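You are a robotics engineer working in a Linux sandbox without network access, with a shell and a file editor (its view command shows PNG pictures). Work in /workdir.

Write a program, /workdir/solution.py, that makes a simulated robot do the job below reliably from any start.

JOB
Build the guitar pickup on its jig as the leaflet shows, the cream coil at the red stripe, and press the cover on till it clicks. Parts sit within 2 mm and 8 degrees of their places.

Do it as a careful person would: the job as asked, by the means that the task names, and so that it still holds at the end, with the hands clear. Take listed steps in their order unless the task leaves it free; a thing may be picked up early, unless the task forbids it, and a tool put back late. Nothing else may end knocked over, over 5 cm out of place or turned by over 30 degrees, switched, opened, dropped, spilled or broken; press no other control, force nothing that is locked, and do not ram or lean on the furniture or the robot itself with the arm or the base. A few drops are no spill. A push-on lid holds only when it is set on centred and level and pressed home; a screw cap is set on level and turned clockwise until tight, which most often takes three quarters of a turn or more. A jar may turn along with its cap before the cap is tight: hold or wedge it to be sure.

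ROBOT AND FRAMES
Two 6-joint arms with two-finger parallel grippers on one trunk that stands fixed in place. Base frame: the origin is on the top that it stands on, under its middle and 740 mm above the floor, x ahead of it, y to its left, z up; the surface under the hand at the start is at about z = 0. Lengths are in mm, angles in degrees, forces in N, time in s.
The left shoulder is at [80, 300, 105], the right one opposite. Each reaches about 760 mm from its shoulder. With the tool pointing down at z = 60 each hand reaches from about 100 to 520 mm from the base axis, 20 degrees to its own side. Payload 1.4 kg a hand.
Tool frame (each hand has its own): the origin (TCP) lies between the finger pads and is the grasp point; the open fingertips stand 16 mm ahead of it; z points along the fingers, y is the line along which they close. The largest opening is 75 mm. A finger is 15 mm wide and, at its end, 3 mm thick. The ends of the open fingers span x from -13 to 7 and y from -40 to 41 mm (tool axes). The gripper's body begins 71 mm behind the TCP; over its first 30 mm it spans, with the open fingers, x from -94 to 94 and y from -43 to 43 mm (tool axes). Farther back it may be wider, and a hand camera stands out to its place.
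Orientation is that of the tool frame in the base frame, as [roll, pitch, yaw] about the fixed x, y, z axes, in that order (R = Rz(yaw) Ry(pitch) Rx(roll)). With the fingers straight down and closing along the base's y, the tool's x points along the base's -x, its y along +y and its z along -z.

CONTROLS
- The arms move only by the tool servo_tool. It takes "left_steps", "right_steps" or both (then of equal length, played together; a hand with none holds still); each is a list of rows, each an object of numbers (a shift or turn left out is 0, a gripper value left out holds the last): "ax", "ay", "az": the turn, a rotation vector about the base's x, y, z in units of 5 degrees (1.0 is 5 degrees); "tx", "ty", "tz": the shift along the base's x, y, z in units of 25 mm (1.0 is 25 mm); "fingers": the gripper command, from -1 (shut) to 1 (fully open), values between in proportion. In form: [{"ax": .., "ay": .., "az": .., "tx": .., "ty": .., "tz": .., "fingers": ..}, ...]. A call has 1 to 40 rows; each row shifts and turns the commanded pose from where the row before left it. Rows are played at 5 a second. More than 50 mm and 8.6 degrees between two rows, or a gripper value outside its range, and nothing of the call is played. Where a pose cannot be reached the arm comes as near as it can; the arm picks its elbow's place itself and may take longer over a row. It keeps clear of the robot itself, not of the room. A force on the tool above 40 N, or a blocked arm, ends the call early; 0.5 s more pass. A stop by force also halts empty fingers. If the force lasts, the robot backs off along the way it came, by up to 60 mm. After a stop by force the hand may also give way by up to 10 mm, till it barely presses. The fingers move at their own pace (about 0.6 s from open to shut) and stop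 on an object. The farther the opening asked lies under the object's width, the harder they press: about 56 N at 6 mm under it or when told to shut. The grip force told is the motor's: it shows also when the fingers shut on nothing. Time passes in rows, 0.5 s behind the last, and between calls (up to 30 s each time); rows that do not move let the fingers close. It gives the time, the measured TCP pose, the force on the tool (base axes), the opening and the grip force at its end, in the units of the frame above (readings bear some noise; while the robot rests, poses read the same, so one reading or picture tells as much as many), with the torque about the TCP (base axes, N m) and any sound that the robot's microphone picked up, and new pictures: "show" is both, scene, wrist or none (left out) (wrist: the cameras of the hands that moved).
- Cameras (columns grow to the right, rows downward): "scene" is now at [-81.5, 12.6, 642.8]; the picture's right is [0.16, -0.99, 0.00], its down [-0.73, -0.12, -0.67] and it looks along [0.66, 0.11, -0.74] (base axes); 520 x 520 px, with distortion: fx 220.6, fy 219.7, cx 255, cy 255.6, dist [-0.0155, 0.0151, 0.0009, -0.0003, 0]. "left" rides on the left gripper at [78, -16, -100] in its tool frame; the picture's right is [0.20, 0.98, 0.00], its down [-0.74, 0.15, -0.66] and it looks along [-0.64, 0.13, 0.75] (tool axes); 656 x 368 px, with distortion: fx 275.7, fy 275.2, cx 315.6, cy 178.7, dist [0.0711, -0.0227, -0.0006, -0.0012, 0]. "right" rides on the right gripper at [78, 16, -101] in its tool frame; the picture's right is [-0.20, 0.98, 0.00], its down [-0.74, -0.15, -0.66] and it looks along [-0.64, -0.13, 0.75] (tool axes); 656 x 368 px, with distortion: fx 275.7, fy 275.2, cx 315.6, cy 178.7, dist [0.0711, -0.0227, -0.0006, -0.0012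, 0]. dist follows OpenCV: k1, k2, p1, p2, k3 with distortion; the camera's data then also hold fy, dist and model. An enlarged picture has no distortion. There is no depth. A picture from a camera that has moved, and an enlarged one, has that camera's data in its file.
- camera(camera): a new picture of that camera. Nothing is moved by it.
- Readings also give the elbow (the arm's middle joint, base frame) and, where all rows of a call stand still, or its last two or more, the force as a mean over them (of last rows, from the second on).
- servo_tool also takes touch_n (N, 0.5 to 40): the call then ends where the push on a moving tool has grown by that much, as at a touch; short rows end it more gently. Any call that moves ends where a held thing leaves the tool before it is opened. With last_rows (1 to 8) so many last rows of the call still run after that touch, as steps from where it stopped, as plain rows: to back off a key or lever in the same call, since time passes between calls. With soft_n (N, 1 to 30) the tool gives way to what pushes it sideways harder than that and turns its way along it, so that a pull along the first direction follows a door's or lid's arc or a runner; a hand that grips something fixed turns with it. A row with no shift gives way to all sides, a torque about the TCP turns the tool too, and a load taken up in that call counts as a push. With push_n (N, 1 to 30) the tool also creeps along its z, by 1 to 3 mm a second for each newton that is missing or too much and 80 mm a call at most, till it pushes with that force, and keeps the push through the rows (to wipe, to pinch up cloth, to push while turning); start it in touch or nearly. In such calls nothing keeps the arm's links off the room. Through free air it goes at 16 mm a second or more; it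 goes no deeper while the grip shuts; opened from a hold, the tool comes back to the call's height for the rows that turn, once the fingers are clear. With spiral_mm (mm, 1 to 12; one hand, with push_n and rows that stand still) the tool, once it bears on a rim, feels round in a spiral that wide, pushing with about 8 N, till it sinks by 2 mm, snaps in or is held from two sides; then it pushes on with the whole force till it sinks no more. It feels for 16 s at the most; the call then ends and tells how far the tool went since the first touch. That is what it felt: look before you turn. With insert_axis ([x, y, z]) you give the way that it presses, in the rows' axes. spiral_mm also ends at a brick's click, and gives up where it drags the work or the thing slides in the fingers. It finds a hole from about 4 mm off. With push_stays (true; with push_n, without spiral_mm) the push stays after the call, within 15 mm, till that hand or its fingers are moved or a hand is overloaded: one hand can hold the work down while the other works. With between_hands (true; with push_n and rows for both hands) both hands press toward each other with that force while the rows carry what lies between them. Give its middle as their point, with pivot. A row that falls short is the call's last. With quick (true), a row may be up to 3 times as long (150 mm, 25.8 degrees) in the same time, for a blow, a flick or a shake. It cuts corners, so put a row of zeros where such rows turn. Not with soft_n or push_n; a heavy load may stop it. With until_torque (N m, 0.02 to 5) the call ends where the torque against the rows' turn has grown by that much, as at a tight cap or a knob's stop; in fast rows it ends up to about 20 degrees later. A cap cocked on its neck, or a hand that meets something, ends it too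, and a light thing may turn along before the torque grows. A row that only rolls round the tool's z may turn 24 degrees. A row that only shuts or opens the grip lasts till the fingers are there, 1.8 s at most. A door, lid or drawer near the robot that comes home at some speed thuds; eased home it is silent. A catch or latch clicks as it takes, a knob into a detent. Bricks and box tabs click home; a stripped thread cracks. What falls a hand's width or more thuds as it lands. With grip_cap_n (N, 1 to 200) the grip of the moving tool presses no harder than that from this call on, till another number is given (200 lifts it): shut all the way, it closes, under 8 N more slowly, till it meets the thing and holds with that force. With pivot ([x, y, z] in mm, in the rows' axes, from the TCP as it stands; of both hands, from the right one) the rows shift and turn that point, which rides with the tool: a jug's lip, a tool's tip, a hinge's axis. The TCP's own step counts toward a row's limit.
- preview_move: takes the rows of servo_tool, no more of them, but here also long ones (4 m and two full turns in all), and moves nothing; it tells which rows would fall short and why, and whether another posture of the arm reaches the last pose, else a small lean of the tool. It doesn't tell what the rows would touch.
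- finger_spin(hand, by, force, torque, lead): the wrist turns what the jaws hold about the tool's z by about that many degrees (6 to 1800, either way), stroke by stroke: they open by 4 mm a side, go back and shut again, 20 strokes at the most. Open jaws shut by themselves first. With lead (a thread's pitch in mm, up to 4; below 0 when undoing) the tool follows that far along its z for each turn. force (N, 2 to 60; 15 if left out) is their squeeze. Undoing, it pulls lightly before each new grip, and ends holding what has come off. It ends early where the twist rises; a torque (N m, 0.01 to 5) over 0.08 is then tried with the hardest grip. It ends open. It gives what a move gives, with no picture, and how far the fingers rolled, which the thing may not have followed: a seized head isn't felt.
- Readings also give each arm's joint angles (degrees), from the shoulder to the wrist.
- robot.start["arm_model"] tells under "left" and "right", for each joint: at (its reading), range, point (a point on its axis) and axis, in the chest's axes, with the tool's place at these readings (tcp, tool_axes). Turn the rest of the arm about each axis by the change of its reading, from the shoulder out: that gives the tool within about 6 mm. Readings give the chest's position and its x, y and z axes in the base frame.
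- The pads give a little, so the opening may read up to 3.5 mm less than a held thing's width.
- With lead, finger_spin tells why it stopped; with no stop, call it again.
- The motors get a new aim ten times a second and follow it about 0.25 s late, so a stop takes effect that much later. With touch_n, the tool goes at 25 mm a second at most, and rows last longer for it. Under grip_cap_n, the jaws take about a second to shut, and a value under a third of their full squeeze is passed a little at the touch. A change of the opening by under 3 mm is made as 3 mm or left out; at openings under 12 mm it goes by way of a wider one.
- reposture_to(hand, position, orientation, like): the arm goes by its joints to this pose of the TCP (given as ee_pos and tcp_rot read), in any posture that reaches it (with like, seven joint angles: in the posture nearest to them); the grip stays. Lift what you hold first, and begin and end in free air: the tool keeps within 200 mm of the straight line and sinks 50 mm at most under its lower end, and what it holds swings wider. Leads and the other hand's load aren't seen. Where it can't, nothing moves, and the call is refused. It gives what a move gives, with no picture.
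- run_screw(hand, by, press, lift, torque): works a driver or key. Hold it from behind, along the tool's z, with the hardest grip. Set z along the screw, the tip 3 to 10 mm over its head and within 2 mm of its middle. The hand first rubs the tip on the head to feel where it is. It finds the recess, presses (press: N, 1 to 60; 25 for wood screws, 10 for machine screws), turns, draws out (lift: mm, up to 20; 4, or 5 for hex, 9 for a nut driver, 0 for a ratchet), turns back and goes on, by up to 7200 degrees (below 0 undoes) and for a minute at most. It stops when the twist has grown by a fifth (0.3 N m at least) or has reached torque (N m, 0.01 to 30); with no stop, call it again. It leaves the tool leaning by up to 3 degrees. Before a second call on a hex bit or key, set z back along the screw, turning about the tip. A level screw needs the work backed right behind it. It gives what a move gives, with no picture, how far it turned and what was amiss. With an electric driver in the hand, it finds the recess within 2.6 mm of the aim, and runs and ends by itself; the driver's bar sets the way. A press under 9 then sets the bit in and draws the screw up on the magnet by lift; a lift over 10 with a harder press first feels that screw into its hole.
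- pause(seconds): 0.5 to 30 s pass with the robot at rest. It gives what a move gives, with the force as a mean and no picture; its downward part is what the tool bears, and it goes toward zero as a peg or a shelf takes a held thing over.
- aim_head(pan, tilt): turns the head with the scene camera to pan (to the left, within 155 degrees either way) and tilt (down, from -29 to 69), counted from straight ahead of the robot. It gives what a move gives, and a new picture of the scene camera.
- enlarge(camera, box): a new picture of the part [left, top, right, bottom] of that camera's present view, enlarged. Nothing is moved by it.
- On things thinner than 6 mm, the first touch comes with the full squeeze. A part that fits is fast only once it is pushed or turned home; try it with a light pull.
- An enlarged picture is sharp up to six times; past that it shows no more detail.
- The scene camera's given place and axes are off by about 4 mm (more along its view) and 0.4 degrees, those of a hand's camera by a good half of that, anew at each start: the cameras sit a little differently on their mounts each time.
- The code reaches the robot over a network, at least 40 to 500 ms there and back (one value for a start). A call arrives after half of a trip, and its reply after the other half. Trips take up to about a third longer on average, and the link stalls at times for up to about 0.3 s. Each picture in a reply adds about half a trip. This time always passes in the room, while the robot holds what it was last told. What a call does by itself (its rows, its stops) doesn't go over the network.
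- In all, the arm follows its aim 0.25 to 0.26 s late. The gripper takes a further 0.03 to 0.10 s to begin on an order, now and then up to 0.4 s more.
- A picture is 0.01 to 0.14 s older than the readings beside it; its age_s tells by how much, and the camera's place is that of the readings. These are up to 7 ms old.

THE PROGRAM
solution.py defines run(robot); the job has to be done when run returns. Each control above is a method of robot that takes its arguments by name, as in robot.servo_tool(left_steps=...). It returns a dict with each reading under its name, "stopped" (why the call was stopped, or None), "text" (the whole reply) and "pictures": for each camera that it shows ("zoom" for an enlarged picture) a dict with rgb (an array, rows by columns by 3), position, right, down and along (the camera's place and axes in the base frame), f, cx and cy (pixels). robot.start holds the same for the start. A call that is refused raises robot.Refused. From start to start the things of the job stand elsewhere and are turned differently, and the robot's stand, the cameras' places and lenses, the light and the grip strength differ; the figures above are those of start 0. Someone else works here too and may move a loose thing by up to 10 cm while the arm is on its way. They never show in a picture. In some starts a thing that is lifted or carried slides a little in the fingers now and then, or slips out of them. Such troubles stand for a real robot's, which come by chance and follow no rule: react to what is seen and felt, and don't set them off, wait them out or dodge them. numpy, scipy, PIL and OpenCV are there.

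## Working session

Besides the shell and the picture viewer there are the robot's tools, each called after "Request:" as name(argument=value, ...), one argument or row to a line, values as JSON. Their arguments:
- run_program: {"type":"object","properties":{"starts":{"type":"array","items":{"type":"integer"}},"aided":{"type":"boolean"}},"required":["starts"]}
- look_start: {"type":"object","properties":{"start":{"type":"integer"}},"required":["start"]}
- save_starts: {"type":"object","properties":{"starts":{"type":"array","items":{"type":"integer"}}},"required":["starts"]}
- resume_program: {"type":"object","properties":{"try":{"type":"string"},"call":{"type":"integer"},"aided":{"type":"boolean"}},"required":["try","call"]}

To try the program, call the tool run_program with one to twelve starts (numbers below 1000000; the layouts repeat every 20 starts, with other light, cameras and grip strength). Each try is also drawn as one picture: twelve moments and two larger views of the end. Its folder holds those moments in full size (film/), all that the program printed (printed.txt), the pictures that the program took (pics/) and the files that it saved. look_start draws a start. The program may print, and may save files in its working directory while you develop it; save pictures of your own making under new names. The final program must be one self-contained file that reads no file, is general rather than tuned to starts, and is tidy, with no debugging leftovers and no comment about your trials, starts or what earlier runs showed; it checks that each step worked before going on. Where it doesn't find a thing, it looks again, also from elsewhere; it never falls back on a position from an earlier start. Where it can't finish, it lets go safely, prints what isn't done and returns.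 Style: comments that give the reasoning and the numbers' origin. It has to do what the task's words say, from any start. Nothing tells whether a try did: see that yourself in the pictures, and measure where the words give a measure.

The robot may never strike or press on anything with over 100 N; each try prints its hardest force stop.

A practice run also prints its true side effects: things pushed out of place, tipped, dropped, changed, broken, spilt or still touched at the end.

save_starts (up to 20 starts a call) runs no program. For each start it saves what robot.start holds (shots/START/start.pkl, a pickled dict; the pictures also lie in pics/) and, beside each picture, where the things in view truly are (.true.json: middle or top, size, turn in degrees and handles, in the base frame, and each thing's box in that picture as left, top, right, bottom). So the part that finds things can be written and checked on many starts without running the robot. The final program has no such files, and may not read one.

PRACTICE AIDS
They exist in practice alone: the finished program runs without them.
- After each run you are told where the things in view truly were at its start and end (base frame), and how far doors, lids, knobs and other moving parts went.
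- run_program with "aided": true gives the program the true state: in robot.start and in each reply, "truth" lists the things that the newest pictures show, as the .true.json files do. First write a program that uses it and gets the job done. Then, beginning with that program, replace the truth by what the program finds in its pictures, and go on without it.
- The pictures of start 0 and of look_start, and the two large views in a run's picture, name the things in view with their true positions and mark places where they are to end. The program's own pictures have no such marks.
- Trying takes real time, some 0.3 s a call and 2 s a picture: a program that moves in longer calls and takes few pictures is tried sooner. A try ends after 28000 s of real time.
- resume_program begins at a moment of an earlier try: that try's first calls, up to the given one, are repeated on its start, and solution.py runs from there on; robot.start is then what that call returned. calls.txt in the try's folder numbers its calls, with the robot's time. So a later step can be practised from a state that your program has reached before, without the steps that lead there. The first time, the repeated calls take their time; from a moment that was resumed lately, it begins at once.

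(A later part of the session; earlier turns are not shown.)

```bash
cd /workdir; cat dev/src/e_things.py dev/src/f_plan.py
```

```text
# ---------------------------------------------------------------- kinds of things

HALF_TURNS = [at(), at(yaw=180)]
FLIP = pose(turn([180, 0, 0]))
ANY_SIDE_UP = HALF_TURNS + [T @ FLIP for T in HALF_TURNS]
UPRIGHT, SIDEWAYS, OVERTURNED = [(0, 0, 0)], [(90, 0, 0), (-90, 0, 0)], [(180, 0, 0)]
PROPPED = [(17, 0, 0), (-17, 0, 0), (0, 17, 0), (0, -17, 0)]   # with one side or end on a board's edge


def rests(*groups, step=6, span=180):
    """For each group, the orientations of a thing that is tipped by one of its turns and then faces any way."""
    return [[turn(yaw * EZ) @ turn(face) for face in faces for yaw in range(0, span, step)] for faces in groups]


class Kind:
    """What is the same for all things of a kind.

    rests are the orientations that it is looked for in, and alike the turns that leave it looking the
    same. box is the part that the fingers may take (sizes, and the height of its top), grips are the
    axes that they may close along with a cost for each, and depths how far down they go, the best first."""

    def __init__(self, shape, rests, alike=(np.eye(4),), box=None, grips=(), depths=(), colours=(None,)):
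        self.shape, self.rests, self.alike, self.grips, self.depths = shape, rests, alike, grips, depths
        self.colours = colours
        if box:
            self.half = np.array(box[:3]) / 2
            self.middle = (box[3] - self.half[2]) * EZ


def bar(length, width, height, depths, colour):
    return Kind(Shape(1.0).block(length, width, -height / 2, height / 2), rests(UPRIGHT, SIDEWAYS[:1], PROPPED[2:]),
                ANY_SIDE_UP, (length, width, height, height / 2), ((1, 0), (0, 3), (2, 0.5)), depths, [colour])


JIG, COIL_BOARD, POLE_BOARD = (Kind(shape, rests(UPRIGHT, span=360))
                               for shape in (jig_shape(), coil_board_shape(), pole_board_shape()))
BASEPLATE = Kind(baseplate_shape(), rests(UPRIGHT, PROPPED, OVERTURNED), HALF_TURNS,
                 (68, 36, 6.8, 1.9), ((1, 0), (0, 4)), (9, 6.5, 4.5))
MAGNET = bar(58, 12.3, 5.85, (4.0, 3.0), "grey")
SPACER = bar(56, 4, 5.85, (3.2, 2.6), "wood")
BOBBIN = Kind(bobbin_shape(), rests(UPRIGHT, PROPPED, SIDEWAYS[:1]), ANY_SIDE_UP,
              (66.7, 17.3, 11.04, 5.52), ((0, 0), (1, 0.5), (2, 0.5)), (14.5, 10.3, 8, 5), ("cream", "black"))
COVER = Kind(cover_shape(), rests(UPRIGHT, PROPPED, SIDEWAYS + OVERTURNED), HALF_TURNS,
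             (71, 39, 19.54, 9.77), ((1, 0), (2, 0.5), (0, 6)), (10, 6.5, 4))
POLE = Kind(pole_shape(), [[np.eye(3)]] + rests(SIDEWAYS[:1], step=12) + rests([(27, 0, 0)], step=30, span=360),
            [at(yaw=yaw) @ T for yaw in range(0, 360, 15) for T in (at(), FLIP)],
            (4.76, 4.76, 18, 9), ((1, 0), (2, 2)), (6, 8, 4.2), ("silver", "gold"))


class Thing(Body):
    """A thing on the table. cov is how well its pose is known, sure how certainly it is there at all, and
    checked whether a hand's camera has seen it. A steady one serves as a landmark."""

    def __init__(self, kind, T, steady=False):
        super().__init__(T, kind.shape)
        self.kind, self.steady, self.colour, self.sure, self.checked = kind, steady, None, 1.0, False
        self.cov, self.share = spread(2.5, 0.7, 3, 0.4), 0.0


class Seat:
    """Where a part belongs: at link on its parent.

    The part waits hover mm over its seat, clear of its neighbours, till its way down is true within
    play mm at the height aim, where it first has to fit. Below the height caught it is sure to have
    entered. drops are the heights over the seat at which it may be let go, each with a cost."""

    def __init__(self, name, kind, colour, parent, link, hover=0, aim=0, play=0, caught=0, drops=((0, 0),)):
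        self.name, self.kind, self.colour, self.parent, self.link = name, kind, colour, parent, link
        self.hover, self.aim, self.play, self.caught, self.drops = hover, aim, play, caught, drops
        self.part, self.tries, self.searches = None, 0, 0

    @property
    def T(self):
        return self.parent.part.T @ self.link

    def supports(self):
        """The parts under this seat."""
        return [seat.part for seat in (self.parent, self.parent.parent) if seat and not seat.part.steady]

    def goals(self):
        return [(raised(self.T, drop), cost) for drop, cost in self.drops]

    def error(self, part):
        """How far the part is from sitting here: (mm, degrees)."""
        poses = [part.T @ T for T in part.kind.alike]
        tilt = min(angle(T[:3, 2], self.T[:3, 2]) if part.kind is POLE else norm(offset(T, self.T)[3:]) for T in poses)
        return norm(part.p - self.T[:3, 3]), tilt

    def takes(self, part):
        """Only a close look tells the colour of a doubtful sighting."""
        return part.kind is self.kind and (self.colour in (None, part.colour) or part.sure < LIKELY and not part.checked)

    def holds(self, part):
        """The task allows 2 mm and 8 degrees; the rest is left for the error of the measurement."""
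        return np.all(np.less(self.error(part), (1.4, 5)))


MOUTH = 16.9   # how far a hole's mouth lies over the foot of the pole that stands in it


def seats_on(jig):
    """The seats in the leaflet's order. Each play is about half of what the lead-ins catch."""
    root = Seat("jig", JIG, None, None, at())
    root.part = jig
    # The plate rests on the jig's block; its legs meet the block 9.6 mm above that, its ears the pins at 5.7.
    plate = Seat("baseplate", BASEPLATE, None, root, at(z=33.2), 13, 5.5, 0.65, 3.5)
    # The bars pass the brass pins (10.75 mm high) and are caught by studs (2.1 mm high).
    seats = [plate, Seat("magnet", MAGNET, "grey", plate, at(z=2.93), 13, 1.5, 0.6, 1.4)]
    # Only the studs' side of a spacer's slot (12.25 to 16.85) has a lead-in, so the aim leans that way.
    seats += [Seat("spacer", SPACER, "wood", plate, at(y=14.2 * k, z=2.93), 13, 1.7, 0.4, 1.0) for k in SIGNS]
    # The pins' points stand 4.5 mm over the underside of a seated coil. The way down bends toward the
    # robot, so the near coil goes first; the black one is then whichever coil is left.
    coils = [Seat(name, BOBBIN, colour, plate, at(y=y, z=11.8), 13.6, 3.6, 0.5, 2.6)
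             for name, colour, y in (("cream coil", "cream", -9), ("black coil", None, 9))]
    seats += coils
    # Once a pole is in, it slides down.
    for metal, coil in zip(POLE.colours, coils):
        seats += [Seat(metal + " pole", POLE, metal, coil, at(x=x, z=-2.4), MOUTH + 4.1, MOUTH - 0.9, 0.38, MOUTH - 1,
                       ((12, 0), (13.7, 1.5))) for x in HOLES]
    # The cover's rim comes to lie on the coils; its foot passes them from 18.7 mm up, the plate's rim from 3.7.
    return seats + [Seat("cover", COVER, None, plate, at(z=8.8), 23, 17, 0.45, 5.0)]
# ---------------------------------------------------------------- choosing a grip

def finger_points(side):
    """Points round one finger, closer together toward its tip."""
    out = []
    for back in (0, 2, 4.5, 7, 10, 14, 19, 24, 30, 36, 43, 50, 58, 67, 77, 87):
        width, thick = 11 + 0.92 * back, np.interp(back, (0, 27.3, 36.5, 87), (3.2, 8.15, 11.7, 28))
        for x in FINGER_EDGE - np.linspace(0, width, int(width / (2.2 + back / 12)) + 2):
            out += [(x, side * y, TIP - back) for y in (0.4, thick)]
    return np.array(out)


FINGER_POINTS = [finger_points(side) for side in SIGNS]
# The gripper's body as the manual gives it, the wrist behind it, and the camera's box on either side.
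BULK = np.array([(x, y, -71.0) for x in np.linspace(-94, 8, 9) for y in np.linspace(-48, 48, 9)]
                + [(x, y, z) for x in (-94, -44, 8) for y in (-48, 0, 48) for z in (-101, -160, -240)]
                + [(x, y, z) for x in (62, 78, 94) for y in np.linspace(-30, 30, 6) for z in (-85, -115)])
TIPS = at(z=TIP)


def hand_points(opening):
    """Points on the hand, and how much room each needs beyond the fingertips' own: errors of 1.5 degrees
    grow with the distance from the tips, and the bulk's points lie far apart."""
    X = np.concatenate([P + side * opening / 2 * EY for side, P in zip(SIGNS, FINGER_POINTS)] + [BULK])
    need = 0.026 * norm(X * [1, 0, 1] - TIP * EZ)
    need[-len(BULK):] += 4
    return X, need


def clearance(X, bodies):
    """Distance of points from the table and the bodies."""
    return np.min([X[:, 2]] + [body.gap(X) for body in bodies], axis=0)


def pose_cost(arm, T, opening, bodies, lenience=0.0):
    """What it costs to come down to this pose of the tool, or None where that can't be done."""
    X, need = hand_points(opening)
    need -= lenience
    if (clearance(carry(T, X), bodies) - need).min() < 0:
        return None
    q = arm.posture(T)
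    if q is None or q[ELBOW] < 14 or (own := arm.room(q)) < -5 * lenience:
        return None
    # The way in is checked from 1.5 mm up, so that the surface under the tips doesn't count as tight.
    v = arm.rise(q, TIPS)
    room = min((clearance(carry(arm.chain(q + h * v)[0], X), bodies) - need).min() for h in (1.5, 8, 18))
    if room < 0.5:
        return None
    to_limits = np.minimum(q - arm.limits[:, 0], arm.limits[:, 1] - q)
    # A stretched arm has the most friction, and the wrist has to follow the shoulder near the base.
    return (2 * max(0, 1.9 - room) + 0.4 * max(0, 15 - own) + 0.25 * np.maximum(0, 12 - to_limits).sum()
            + 0.05 * max(0, 50 - q[ELBOW]) + 0.004 * abs(q[ROLL]))


class Grip:
    """A way to take a part: the tool's pose on it (link), its width there, and the opening on the way."""

    def __init__(self, link, width, opening, depth, cost):
        self.link, self.width, self.opening, self.cost = link, width, opening, cost
        self.slack = float(np.clip(depth / 4, 0.8, 1.5))   # by how much the depth may be missed
        self.arm, self.lenience = None, 0.0

    def settled(self, part, link):
        """The part's pose in the tool, once the closing pads have centred it and turned it to lie flat."""
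        R, middle = link[:3, :3], carry(link, part.kind.middle)
        if part.kind is POLE and self.width < 10:
            R = turn(np.degrees(cross(R[:, 2], unit(R[:, 2] * [1, 0, 1])))) @ R
        elif self.width < 60:   # a coil's round ends leave it as it is
            R = turn(np.degrees(cross(R @ self.link[:3, 1], EY))) @ R
        return pose(R, middle * [1, 0, 1] - R @ part.kind.middle)


LEANS = (0, 8, -8, 16, -16, 24, -24, 30, -30, 35, -35, 40)


def grips_of(part):
    """The ways to take the part as it lies, the handiest first."""
    kind, out = part.kind, []
    R = part.T[:3, :3]
    frames = [R]
    if kind in (MAGNET, SPACER) and not lies_flat(R) and abs(R[2, 0]) < 0.1:
        frames.insert(0, levelled(R))   # the closing pads right a bar that has rolled
    if kind is POLE:
        across = unit(cross(R[:, 2], EZ)) if abs(R[2, 2]) < 0.999 else EY
        R = np.c_[cross(across, R[:, 2]), across, R[:, 2]]
        frames = [R @ turn(yaw * EZ) for yaw in range(0, 180, 15)] if abs(R[2, 2]) > 0.7 else [R]
    middle = carry(part.T, kind.middle)
    for R, (axis, axis_cost), side in itertools.product(frames, kind.grips, SIGNS):
        top = int(np.abs(R[2]).argmax())
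        if axis == top or abs(R[2, axis]) > 0.55:
            continue
        up, y = R[:, top] * np.sign(R[2, top]), side * R[:, axis]
        x = cross(y, -up)
        width, height, length = 2 * kind.half[[axis, top, 3 - axis - top]]
        depths = [d for d in kind.depths if d < height + 5 * (kind is BASEPLATE)]
        if kind is BOBBIN and (axis, top) == (0, 1):   # round ends squirt out of pads that end above their middle
            depths = depths[:1]
        # Along a part that is short the tips may stand off its middle a little, along a long one more.
        shifts = (0, 3, -3) if length < 17.5 else (0, 3, -3, 6, -6, 9, -9) if length < 30 else (0, 10, -10)
        best = -2 if length < 5 else 0   # a standing pole shows best from near the fingers' straight edge
        for lean, (k, depth), shift, spare in itertools.product(LEANS, enumerate(depths), shifts, (3.5, 2)):
            tool = np.c_[x, y, -up] @ turn([0, -lean, 0])
            # With a lean, one corner of the tip is the lowest: that goes to the depth, nearer the middle.
            corner = FINGER_EDGE * np.clip(lean / 16, -1, 1)
            if length > 17.5 and abs(shift + 0.5 * corner) + 0.45 * abs(corner) > length / 2:
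                continue   # the pads would hardly reach the part's end
            low = middle + up * (height / 2 - depth) + x * (shift + 0.5 * corner + best * (not shift))
            p = low - tool @ [corner, 0, TIP] + up * (FINGER_EDGE - abs(corner)) * abs(np.sin(np.radians(lean)))
            cost = axis_cost + abs(lean) / 16 + (lean / 35) ** 2 + 0.7 * k + abs(shift) / 3 + (3.5 - spare) / 2
            out.append(Grip(inv(part.T) @ pose(tool, p), width, min(OPEN, width + 2 * spare), depth, cost))
    return sorted(out, key=lambda grip: grip.cost)


def rakes_of(part):
    """Grips that stand off the part's middle or askew to it, for places that a hand can't be centred on:
    one finger sweeps the part to the other."""
    out = []
    for grip, aside, twist in itertools.product(grips_of(part), (0, 14, -14, 28, -28), (0, 20, -20)):
        tips = part.T @ grip.link @ TIPS
        opening = grip.opening + 2 * abs(aside) + 0.68 * part.shape.radius * bool(twist)   # 2 sin 20 degrees
        if (aside or twist) and opening <= OPEN and grip.opening > grip.width + 5 and tips[2, 2] < -0.95:
            link = inv(part.T) @ nudged(tips, np.r_[aside * tips[:3, 1], twist * EZ]) @ inv(TIPS)
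            out.append(Grip(link, grip.width, opening, 0, grip.cost + 6 + abs(aside) / 14 + abs(twist) / 15))
    return out


def sweeps_clear(part, grip, bodies):
    """Whether the closing fingers, and the part that they push before them, meet nothing."""
    T, skin = part.T @ grip.link, part.skin() + 0.5 * EZ
    way = ((T[:3, 3] - part.p) @ T[:3, 1]) * T[:3, 1]
    X = [skin + k * way for k in (0.3, 0.6, 1)]
    X += [carry(T, hand_points(opening)[0]) for opening in np.arange(grip.width, grip.opening, 6)]
    return clearance(np.vstack(X), bodies).min() > -1


def best_place(arm, kind, link, width, goals, bodies, lenience=0.0):
    """(cost, goal, the goal's like pose) of the best way to set down a part that the tool holds at link."""
    best = None
    for goal, extra in goals:
        if best and best[0] <= extra + 0.3:
            break
        for alike in kind.alike:
            T = goal @ alike @ link
            cost = pose_cost(arm, T, width + 3, bodies, lenience) if T[2, 2] < -0.45 else None
            if cost is not None:
                cost += extra + angle(T[:3, 2], -EZ) / 30
                if best is None or cost < best[0]:
                    best = cost, goal, alike
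    return best


def repeats(T, poses):
    """How many of the poses are much like T."""
    return sum(norm(d[:3]) < 8 and norm(d[3:]) < 20 for d in (offset(T, other) for other in poses))


def plan(arms, part, goals, bodies, failed, lenience=0.0, dearest=np.inf):
    """The best grip with which some arm takes the part and sets it down at one of the goals, or None.

    goals are (pose, cost), the cheapest first. Grips like the failed poses of the tool cost more.
    With lenience, the hand may come so many mm closer to things than is safe, and may rake."""
    best, least, good = None, np.inf, 0
    others = [body for body in bodies if body is not part]
    arms = [arm for arm in arms if norm((part.p - arm.points[BASE])[:2]) < 620]
    rakes = rakes_of(part) if lenience else []
    for grip in sorted(grips_of(part) + rakes, key=lambda grip: grip.cost):
        if grip.cost > min(least, dearest) or good >= 10:
            break
        if not any((goal @ alike @ grip.link)[2, 2] < -0.45 for goal, _ in goals for alike in part.kind.alike[:4]):
            continue
        T = part.T @ grip.link
        again = repeats(T, failed)
        for arm in arms:
            cost = pose_cost(arm, T, grip.opening, others + [part], lenience)
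            if cost is None or (cost := cost + grip.cost + 2 * again ** 2) >= least:
                continue
            if grip in rakes and not sweeps_clear(part, grip, others):
                continue
            if part.kind is POLE and not lies_flat(part.T):   # a leaning pole falls at the lightest touch
                cost += 3 * (pose_cost(arm, T, grip.opening, others + [part], -2) is None)
            place = best_place(arm, part.kind, grip.link, grip.width, goals, others, lenience)
            if place:
                good += not again
                if cost + place[0] < least:
                    best, least, grip.arm, grip.lenience = grip, cost + place[0], arm, lenience
    return best
```

```bash
cd /workdir; cat dev/src/g_find.py
```

```text
# ---------------------------------------------------------------- finding things

NEAR_CORNER, FAR_CORNER = np.array([20, -560]), np.array([540, 560])   # the table before both hands


def on_table(p):
    """Whether the place is so far within the mapped table that the clutter round it is known."""
    return np.all((p[:2] > NEAR_CORNER + 25) & (p[:2] < FAR_CORNER - 25))


def tiles_of(view):
    """Overlapping boxes, a sixth of the view wide, that cover the table."""
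    X = np.array([(x, y, 0) for x, y in itertools.product(*np.linspace(NEAR_CORNER, FAR_CORNER, 40).T)])
    uv, w = view.pixel(X).clip(0, view.size), int(view.size[0] / 6) + 1

    def starts(values):
        return np.linspace(values.min(), values.max() - w, int(np.ceil((np.ptp(values) - 6) / (w - 6)))).astype(int).tolist()

    return [[left, top, left + w, top + w] for top in starts(uv[:, 1])
            for left in starts(uv[np.abs(uv[:, 1] - top - w / 2) < w / 2 + 1, 0])]


def overhead(views, scale=1.75):
    """Pictures taken from one place, joined and redrawn as if the camera looked straight down on the
    table, at scale pixels to the millimetre: as many as the scene camera has when enlarged six times."""
    eye = views[0].p
    size = np.round((FAR_CORNER - NEAR_CORNER)[::-1] * scale).astype(int)
    f, c, R = scale * eye[2], (FAR_CORNER - eye[:2])[::-1] * scale, np.c_[-EY, -EX, -EZ]
    total = np.zeros((size[1], size[0], 4), np.float32)
    for view in views:
        H = matrix(view.f, view.c) @ view.T[:3, :3].T @ R @ np.linalg.inv(matrix(f, c))
        # Each picture fades out toward its border, so that seams make no edges.
        u, v = (np.minimum(np.arange(n), np.arange(n)[::-1]).clip(0, 25).astype(np.float32) for n in view.size)
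        weighted = np.dstack([view.rgb, np.ones_like(view.rgb[..., 0])]) * np.outer(v, u)[..., None]
        total += cv2.warpPerspective(weighted, H, tuple(size), flags=cv2.INTER_CUBIC | cv2.WARP_INVERSE_MAP)
    top = View(dict(rgb=(total[..., :3] / np.maximum(total[..., 3:], 1)).round().clip(0, 255), f=f, cx=c[0], cy=c[1],
                    position=eye, right=R[:, 0], down=R[:, 1], along=R[:, 2]))
    top.foreign = grown(np.pad(total[2:-2, 2:-2, 3] < 1, 2, constant_values=True), 4)
    return top


def matrix(f, c):
    return np.array([[f, 0, c[0]], [0, f, c[1]], [0, 0, 1]])


def grown(mask, by):
    return cv2.dilate(mask.astype(np.uint8), cv2.getStructuringElement(cv2.MORPH_ELLIPSE, (2 * int(by) + 1,) * 2))


def blobs(mask, least):
    """The pixels (column, row) of each connected part of the mask with more than least of them, largest first."""
    n, labels, stats, _ = cv2.connectedComponentsWithStats(mask.astype(np.uint8))
    area = stats[:, cv2.CC_STAT_AREA]
    return [np.argwhere(labels == k)[:, ::-1] for k in np.argsort(-area) if k and area[k] > least]


class Relief:
    """How high the table is covered, in cells of 1 mm."""

    def __init__(self, bodies=()):
        self.heights = np.zeros(FAR_CORNER - NEAR_CORNER, np.float32)
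        tops = [carry(body.T, corners) for body in bodies for _, _, corners in body.shape.solids]
        for X in sorted(tops, key=lambda X: X[:, 2].max()):
            self.cover(X, X[:, 2].max())
        # What stands right at a wall is not to count as standing on it.
        self.heights = cv2.erode(self.heights, np.ones((3, 3)))
        for board in (body for body in bodies if body.shape is POLE_BOARD.shape):
            for x, y in RACK_HOLES:
                self.cover(carry(board.T, circle(3.6, 0, x, y)), BOARD_TOP)

    def cover(self, X, height):
        outline = cv2.convexHull(np.round((X[:, :2] - NEAR_CORNER)[:, ::-1]).astype(np.int32))
        cv2.fillConvexPoly(self.heights, outline, float(height))

    def over(self, X):
        """The points' heights over what lies under them."""
        cell = np.round(X[..., :2] - NEAR_CORNER).astype(int).clip(0, np.array(self.heights.shape) - 1)
        return X[..., 2] - self.heights[cell[..., 0], cell[..., 1]]

    gap = over

    def landings(self, body, eye):
        """The poses along the line of sight at which the body rests on something, the highest first."""
        X = body.skin()
        way = (eye - body.p) / (eye - body.p)[2]
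        lifts = np.arange(56, -0.1, -0.5) - X[:, 2].min()
        gaps = self.over(X + lifts[:, None, None] * way).min(1)
        runs = itertools.groupby(range(len(gaps)), lambda k: abs(gaps[k]) < 0.8)
        best = [min(run, key=lambda k: abs(gaps[k])) for close, run in runs if close]
        return [nudged(body.T, np.r_[(lifts[k] - gaps[k]) * way, 0, 0, 0]) for k in best]

    def bears(self, body):
        """Whether the body's middle lies over or between the places where it touches something; a tilted
        body needs a prop as well."""
        X = body.skin()
        slack = 0.6 + 0.06 * body.shape.radius   # what an error of 3.5 degrees makes
        touching = np.min([self.over(X + d) for d in circle(2.5, 0, n=6)], axis=0) < slack
        if not touching.any() or not lies_flat(body.T) and np.ptp(X[touching, 2]) < slack + 1:
            return False
        hull = cv2.convexHull(X[touching, :2].astype(np.float32))
        return cv2.pointPolygonTest(hull, tuple(body.p[:2].tolist()), True) > -slack / 2


CHANCE = 0.3   # how well a model's edges are confirmed in clutter where the thing is not


def unexplained(view, shrink, known, blind=()):
    """The view's maps without the edges of the known things, and empty where no part can be."""
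    maps = view.maps(shrink, blind)
    known = [body for body in known if view.shows(body)]
    masks = np.zeros((8,) + maps.shape[1:], np.uint8)
    for body in known:
        E = body.shape.edges[seen_rows(view, body, [(other, 0.2) for other in known], 3000)]
        ends = [view.pixel(carry(body.T, E[:, :3] + k * body.shape.step / 2 * E[:, 3:6])) for k in SIGNS]
        for _, _, corners in body.shape.solids:
            hull = cv2.convexHull(view.pixel(carry(body.T, corners)).astype(np.float32))[:, 0]
            ends = np.r_[ends[0], hull], np.r_[ends[1], np.roll(hull, 1, 0)]
        way = way_of((ends[1] - ends[0])[:, ::-1] * [1, -1])
        lines = np.round((np.stack(ends, 1).clip(-9999, 9999) + 0.5) / shrink - 0.5).astype(np.int32)
        for k, mask in enumerate(masks):
            cv2.polylines(mask, lines[(way - k + 1) % 8 < 3], False, 1, int(np.clip(2 * view.scale(body.p) / shrink, 3, 7)))
    maps[:8] = np.where(masks, np.minimum(maps[:8], CHANCE), maps[:8])
    maps[:, cv2.resize(view.foreign, maps.shape[:0:-1], interpolation=cv2.INTER_NEAREST) > 0] = 0
    return maps


def sightings(view, maps, shrink, shape, turns, cells, reach):
    """Rough poses with one of these turns, the best first, at which the maps show the shape within reach
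    mm of the cells."""
    out, body = [], Body(np.eye(4), shape)
    for centre in cells:
        r = reach * view.scale(centre)
        scores = []
        for R in turns:
            body.T = pose(R, centre)
            X, which, weight = template(view, [body], (), 70, -r)
            scores.append(shift_scores(maps, view.pixel(X), which, weight, r, shrink))
        scores = np.array(scores)
        for score, u, v in peaks(scores.max(0), 60, 0.2):
            p = view.on_level(view.pixel(centre) + shrink * (np.array([u, v]) - scores.shape[1] // 2), centre[2])
            out.append((score, pose(turns[scores[:, v, u].argmax()], p)))
    kept = []
    for score, T in sorted(out, key=lambda sighting: -sighting[0]):
        # One thing makes many peaks: the best three stand for it.
        apart = norm(np.reshape([other[:3, 3] for other in kept], (-1, 3)) - T[:3, 3])
        if apart.min(initial=99) > 2.5 and (apart < 1.3 * shape.radius).sum() < 3:
            kept.append(T)
    return kept


def lies_flat(T):
    return np.abs(T[2, :3]).max() > np.cos(np.radians(3))


def fallen(thing):
    return thing.kind is POLE and abs(thing.T[2, 2]) < 0.5


def levelled(R):
    """R, tipped till the axis that is nearest to upright is quite so."""
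    up = R[:, np.abs(R[2]).argmax()]
    up = up * np.sign(up[2])
    return turn(unit(cross(up, EZ)) * angle(up, EZ)) @ R


def streak(view, maps, shrink, pole, screens):
    """A pole's side mirrors the room as stripes along it, which can outshine its outline. Gives how well (0 to 1)
    such stripes fill the pole and end round it, and the pose within 2.5 mm at which they do so best."""
    axis = pole.T[:3, 2]
    across = cross(axis, unit(view.p - pole.p))
    along, aside = np.array(list(itertools.product(np.arange(-12, 13, 1.5), (-4.5, -3.6, -2, -1, 0, 1, 2, 3.6, 4.5)))).T
    X = pole.p + np.outer(along, axis) + np.outer(aside, unit(across))
    clear, middle = ~hidden(view, X, screens) & view.sees(X), np.abs(aside) < 3
    zones = [clear & zone for zone in (middle & (np.abs(along) < 8), ~middle, middle & (along > 10), middle & (along < -10))]
    if norm(across) < 0.6 or zones[0].sum() < 15 or not np.any(zones[1:]):
        return 0.0, pole.T
    way = way_of(np.diff(view.pixel([pole.p, pole.p + axis]), axis=0)[:, ::-1] * [1, -1]).repeat(len(X))
    within, *around = (shift_scores(maps, view.pixel(X[zone]), way, np.ones(zone.sum()), 2.5 * view.scale(pole.p), shrink)
                       for zone in zones if zone.any())
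    score, u, v = peaks(within - np.max(around, axis=0), 1, -2)[0]
    uv = view.pixel(pole.p) + shrink * (np.array([u, v]) - len(within) // 2)
    return score, pose(pole.T[:3, :3], view.on_level(uv, pole.p[2]))


def judge(view, maps, shrink, thing, relief, screens):
    """Fits a roughly placed thing, lets it come to rest, and notes how sure (0 to 1) the sighting is."""
    flat = lies_flat(thing.T)
    cov = spread(2, 0.2 if flat else 8, 4, 0.3)
    Fit({thing: cov}, [(view, thing, ())], (5, 4, 3, 2.5) if flat else (7, 6, 5, 4, 3, 2.5))
    best = 0.0, thing.T
    for thing.T in relief.landings(thing, view.p):
        fit = Fit({thing: cov}, [(view, thing, screens)], (3, 2.5, 2))
        X, which, weight = template(view, [thing], screens, 200)
        # Any straight edge confirms one side of a thing, so the weaker side counts twice.
        left = (X - thing.p) @ cross(thing.T[:3, thing.kind.half.argmax()], thing.p - view.p) > 0
        sides = [shift_scores(maps, view.pixel(X[side]), which[side], weight[side], 0, shrink).item() for side in (left, ~left)]
        fresh = (sum(sides) + min(sides)) / 3
        if fallen(thing):
            stripes, T = streak(view, maps, shrink, thing, screens)
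            log('     streak %.2f %.2f' % (fresh, stripes)) if os.environ.get('V') else 0  #D
            # A highlight may lie 2 mm off the middle, so a fair outline tells the place better.
            fresh, thing.T = max(fresh, stripes), T if stripes > fresh + 0.25 else thing.T
        # What is hidden tells little either way. Lying poles and tilted things are rarer, and have
        # more ways to fit by chance.
        sure = CHANCE + ((fit.share[thing] + 2 * fresh) / 3 - CHANCE) * share_in_sight(view, thing, screens) ** 0.5
        sure -= 0.2 * (not relief.bears(thing))
        sure -= 0.03 * (not flat) if thing.kind is not POLE else 0.09 if not flat else 0.05 * fallen(thing)
        log('     ', thing.p, thing.T[2, :3], '%.2f %.2f %.2f' % (fit.share[thing], fresh, share_in_sight(view, thing, screens)), relief.bears(thing), '%.2f' % sure) if os.environ.get('V') else 0  #D
        best = max(best, (sure, thing.T), key=lambda b: b[0])
    thing.sure, thing.T = best
    thing.cov = spread(2.5, 0.7, 3, 0.4) if flat else spread(3, 5, 4, 2)
    thing.colour = colour_of(view, thing, screens)


def colour_of(view, thing, screens=()):
    """The colour of a coil, a pole or a bar, or "other" where it has none that its kind comes in."""
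    def shown(X):
        X = carry(thing.T, X)
        clear = ~hidden(view, X, [screen for screen in screens if screen[0] is not thing])
        return view.colours(view.pixel(X[clear] if clear.any() else X))

    if thing.kind is BOBBIN:
        # A cream flange is about as bright as the brightest things in a picture, and has a yellowness of 0.3.
        # A black one is a fifth as bright but for glare, which is white.
        rgb = np.median(shown(stadium(60, 11.5, 5.6 * np.sign((view.p - thing.p) @ thing.T[:3, 2]))), axis=0)
        value = rgb.mean() / np.percentile(view.image[::8, ::8].mean(2), 92)
        thing.value = value  #D
        return "cream" if value > 0.5 and tints(rgb)[1] > 0.14 else "black"
    if thing.kind is POLE:
        # Gold has a yellowness over 1 but for its highlights; silver has 0.5 at most, where it mirrors wood.
        up = thing.T[2, 2]
        rgb = shown(circle(1.0, 9 * np.sign(up), n=8) if abs(up) > 0.7 else np.vstack([circle(1.4, z, n=6) for z in range(-7, 8)]))
        value = np.percentile(tints(rgb)[1], 70)
        thing.value = value  #D
        return "gold" if value > 0.66 else "silver" if value > -0.15 else "other"
    if thing.kind in (MAGNET, SPACER):
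        a, b = tints(np.median(shown(np.outer(np.linspace(-25, 25, 25), EX)), axis=0))
        return "grey" if max(abs(a), abs(b)) < 0.24 else "wood" if 0.1 < a < 0.48 and 0.24 < b < 0.72 else "other"
    return None


def covered(view, seat, screens):
    """Whether something lies or stands at the seat's hole. The bare flange round it is of one colour within 0.3."""
    coil = seat.parent.part
    L = circle(5.3, 5.52, seat.link[0, 3], n=24)
    X = carry(coil.T, L[norm(np.abs(L[:, :2]) - [20, 0]) > 2.2])   # but for the pins' holes
    X = X[view.sees(X) & ~hidden(view, X, [screen for screen in screens if screen[0].carrier])]
    c = np.log(view.colours(view.pixel(X)) + 15) if len(X) else np.zeros((1, 3))
    return (np.abs(c - np.median(c, axis=0)).max(1) > 0.4).sum() > 1


def filling(view, seat, screens):
    """The colour of the pole in the seat's hole, or None where it is hidden or shows the coil's dark copper."""
    X = carry(seat.T, np.r_[circle(0.6, 8.5, n=4), circle(1.4, 8.5, n=10)])
    X = X[view.sees(X) & ~hidden(view, X, screens)]
    if len(X) < 9:
        return None
    rgb = np.median(view.colours(view.pixel(X)), axis=0)
    a, b = tints(rgb)
    log('   filling %.2f %.2f %.2f' % (a, b, rgb.mean() / np.percentile(view.image[::8, ::8].mean(2), 92)))  #D
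    # Copper has a redness over 0.8 and as much yellowness; gold has twice as much yellowness as redness.
    return None if a > 0.35 and a > 0.65 * b or rgb.mean() < 12 else "gold" if b > 0.55 else "silver"


# How sure a sighting is that chance hardly ever makes, that counts as a thing, or that is worth a closer look.
CLEAR, LIKELY, DOUBTFUL = 0.58, 0.45, 0.35


def detect(view, kind, cells, reach, known, most, clutter, blind=(), expected=()):
    """Up to most things of that kind near the cells, the surest first. The expected poses are favoured."""
    shrink = max(1, round(np.median([view.scale(c) for c in cells]) * (0.55 if kind is POLE else 1.1)))
    maps, relief = unexplained(view, shrink, known, blind), Relief(known)
    screens = [(body, 0.2) for body in list(known) + list(blind) if view.shows(body)]
    found = {}

    def weigh(poses, favour=0.0):
        for thing in (Thing(kind, T) for T in poses):
            judge(view, maps, shrink, thing, relief, screens)
            # The tray's and the leaflet's lines look like a bar. A plug's pin or a stretch of lead looks like a
            # pole, but has more of the plug or the lead at its end, be it only in the picture.
            false = np.mean(clutter.over(thing.skin() * [1, 1, 0]) < -20) > 0.3
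            if kind is POLE:
                false |= clutter.over(carry(thing.T, np.outer(np.linspace(-16, 16, 9), EZ)) * [1, 1, 0]).min() < 0
                sleeve = carry(thing.T, np.vstack([circle(5, z, n=6) for z in range(-16, 17, 4)]))
                thing.sure -= 0.15 * (clutter.over(view.on_level(view.pixel(sleeve), 3) * [1, 1, 0]).min() < 0)
            if thing.sure > DOUBTFUL and thing.colour in kind.colours and on_table(thing.p) and not false:
                found[thing] = thing.sure + favour

    weigh(expected, 0.05)
    for turns in kind.rests if sum(thing.sure > CLEAR for thing in found) < most else ():
        weigh(sightings(view, maps, shrink, kind.shape, turns, cells, reach)[:3 * most + 3])
    out, taken = [], view.cover((), 2)
    for thing in sorted(found, key=found.get)[::-1]:
        mask = view.cover([thing], 2)
        if len(out) < most and (mask & taken).sum() < 0.2 * mask.sum():
            out.append(thing)
            taken |= grown(mask, 1)
    return out


def find_fixtures(top, before, seated):
    """The jig and the two boards, or None. They lie flat on the table, which also sets the camera's height
    and tilt. Where they were before is tried first."""
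    maps, out, screens = top.maps(5), [], [(part, 0.2) for part in seated]
    cells = [np.array([300, y, 0.0]) for y in (-345, -115, 115, 345)]

    def fits(thing):
        return agreement(top, [thing], screens, seek(top, thing, spread(5, 0.01, 4, 0.01), [thing], screens)) > 0.5

    for k, kind in enumerate((JIG, POLE_BOARD, COIL_BOARD)):
        thing = Thing(kind, before[k].T if before else at(), steady=True)
        if not (before and fits(thing)):
            thing.T = (sightings(top, maps, 5, kind.shape, kind.rests[0], cells, 150) + [at()])[0]
            if not fits(thing):
                return None
        out.append(thing)
        maps[:, top.cover([thing], 5) > 0] = 0
    free = {thing: spread(3, 0.01, 2, 0.01) for thing in out} | {top: spread(0.01, 0.4, 0.01, 5)}
    fit = Fit(free, [(top, thing, screens) for thing in out], (4, 3, 2.5, 2, 2))
    log('fixtures', shares(fit), offset(top.T, top.told))  #D
    return out


def find_leaflet(view):
    """The leaflet as a slab: the brightest large patch, whose lower edge stands on the table."""
    light = view.image.min(2)
    X = view.on_level(np.moveaxis(np.indices(light.shape)[::-1], 0, -1), 0)
    ahead = (X[..., 0] > 300) & (np.abs(X[..., 1]) < 0.5 * X[..., 0] + 250) & (X[..., 0] < 1400)
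    for uv in blobs(ahead & (light > 0.8 * np.percentile(light[ahead], 93)), 2000)[:1]:
        hull = view.on_level(cv2.convexHull(uv.astype(np.int32))[:, 0], 0)
        a, b = (hull[(hull[:, 0] + k * hull[:, 1] / 2).argmin()] for k in SIGNS)
        # It is 420 by 297 mm and leans back by 25 degrees; a little less is on the safe side.
        foot, head = (rect(60, norm(b - a) + 8, z, x=27 + 0.42 * z) for z in (0, 280))
        return [Body(at(*(a + b) / 2, heading(b - a) - 90), Shape(9).body(foot, head, weight=0))]
    return []


def find_clutter(top, fixtures, leaflets):
    """The leads (9 mm high) and the tray (26 mm): long patches of strong red, blue or yellow. The table
    behind the leaflet's foot counts like the tray."""
    a, b = tints(top.image)
    relief, scale = Relief(), top.scale(np.zeros(3))
    mask = np.zeros(a.shape, np.float32)
    free = (top.foreign | grown(top.cover(fixtures), 3)) == 0
    # Gold and copper are yellow too, but no part is over 90 mm long.
    for colour, least in ((a - b > 0.7, 30), (b < -0.35, 30), ((b > 1.0) & (a < 0.5), 100)):
        colour &= free
        for uv in blobs(grown(colour, 4 * scale), 300 * scale ** 2):
            if max(cv2.minAreaRect(uv.astype(np.float32))[1]) > least * scale:
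                uv = uv[colour[uv[:, 1], uv[:, 0]]]
                mask[uv[:, 1], uv[:, 0]] = 26 if len(uv) > 3000 * scale ** 2 else 9
    # The tray is filled in where other things lie in it.
    mask[cv2.morphologyEx((mask > 20).astype(np.uint8), cv2.MORPH_CLOSE, np.ones((61, 61))) > 0] = 26
    top.foreign |= grown(mask > 0, 2.5 * scale)
    cells = np.moveaxis(np.indices(relief.heights.shape), 0, -1) + NEAR_CORNER
    relief.heights = top.colours(top.pixel(np.dstack([cells, relief.heights])), cv2.dilate(mask, np.ones((9, 9))))[..., 0]
    for leaflet in leaflets:
        relief.cover(carry(leaflet.T, rect(300, 440, 0, x=143)), 26)
    return relief


def robot_bases():
    """Each arm's column."""
    shape = Shape(9).body(circle(48, 0, n=10), circle(48, 135, n=10), weight=0)
    return [Body(at(60, 300 * side), shape) for side in SIGNS]


def robot_parts():
    """What else the scene camera sees of the parked robot: upper arms, the foot plates' holes, the mast's foot."""
    shape = Shape(9).body(circle(60, 0, *MAST), circle(60, 1, *MAST), weight=0)
    for side in SIGNS:
        shape.body(*(circle(40, z, 65, 318 * side, 10) for z in (90, 400)), weight=0)
        for x, y in itertools.product((35, 85), (212, 253)):
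            shape.body(*(circle(6, z, x, y * side, 8) for z in (0, 1)), weight=0)
    return [Body(at(), shape)]


def cells_round(p, rings):
    """The middles of 100 mm squares on the table, in so many rings round that place."""
    steps = 100 * np.arange(-rings, rings + 1)
    cells = [np.array([p[0] + x, p[1] + y, 15]) for x in steps for y in steps]
    return [c for c in sorted(cells, key=lambda c: norm(c - p)) if on_table(c)]
```

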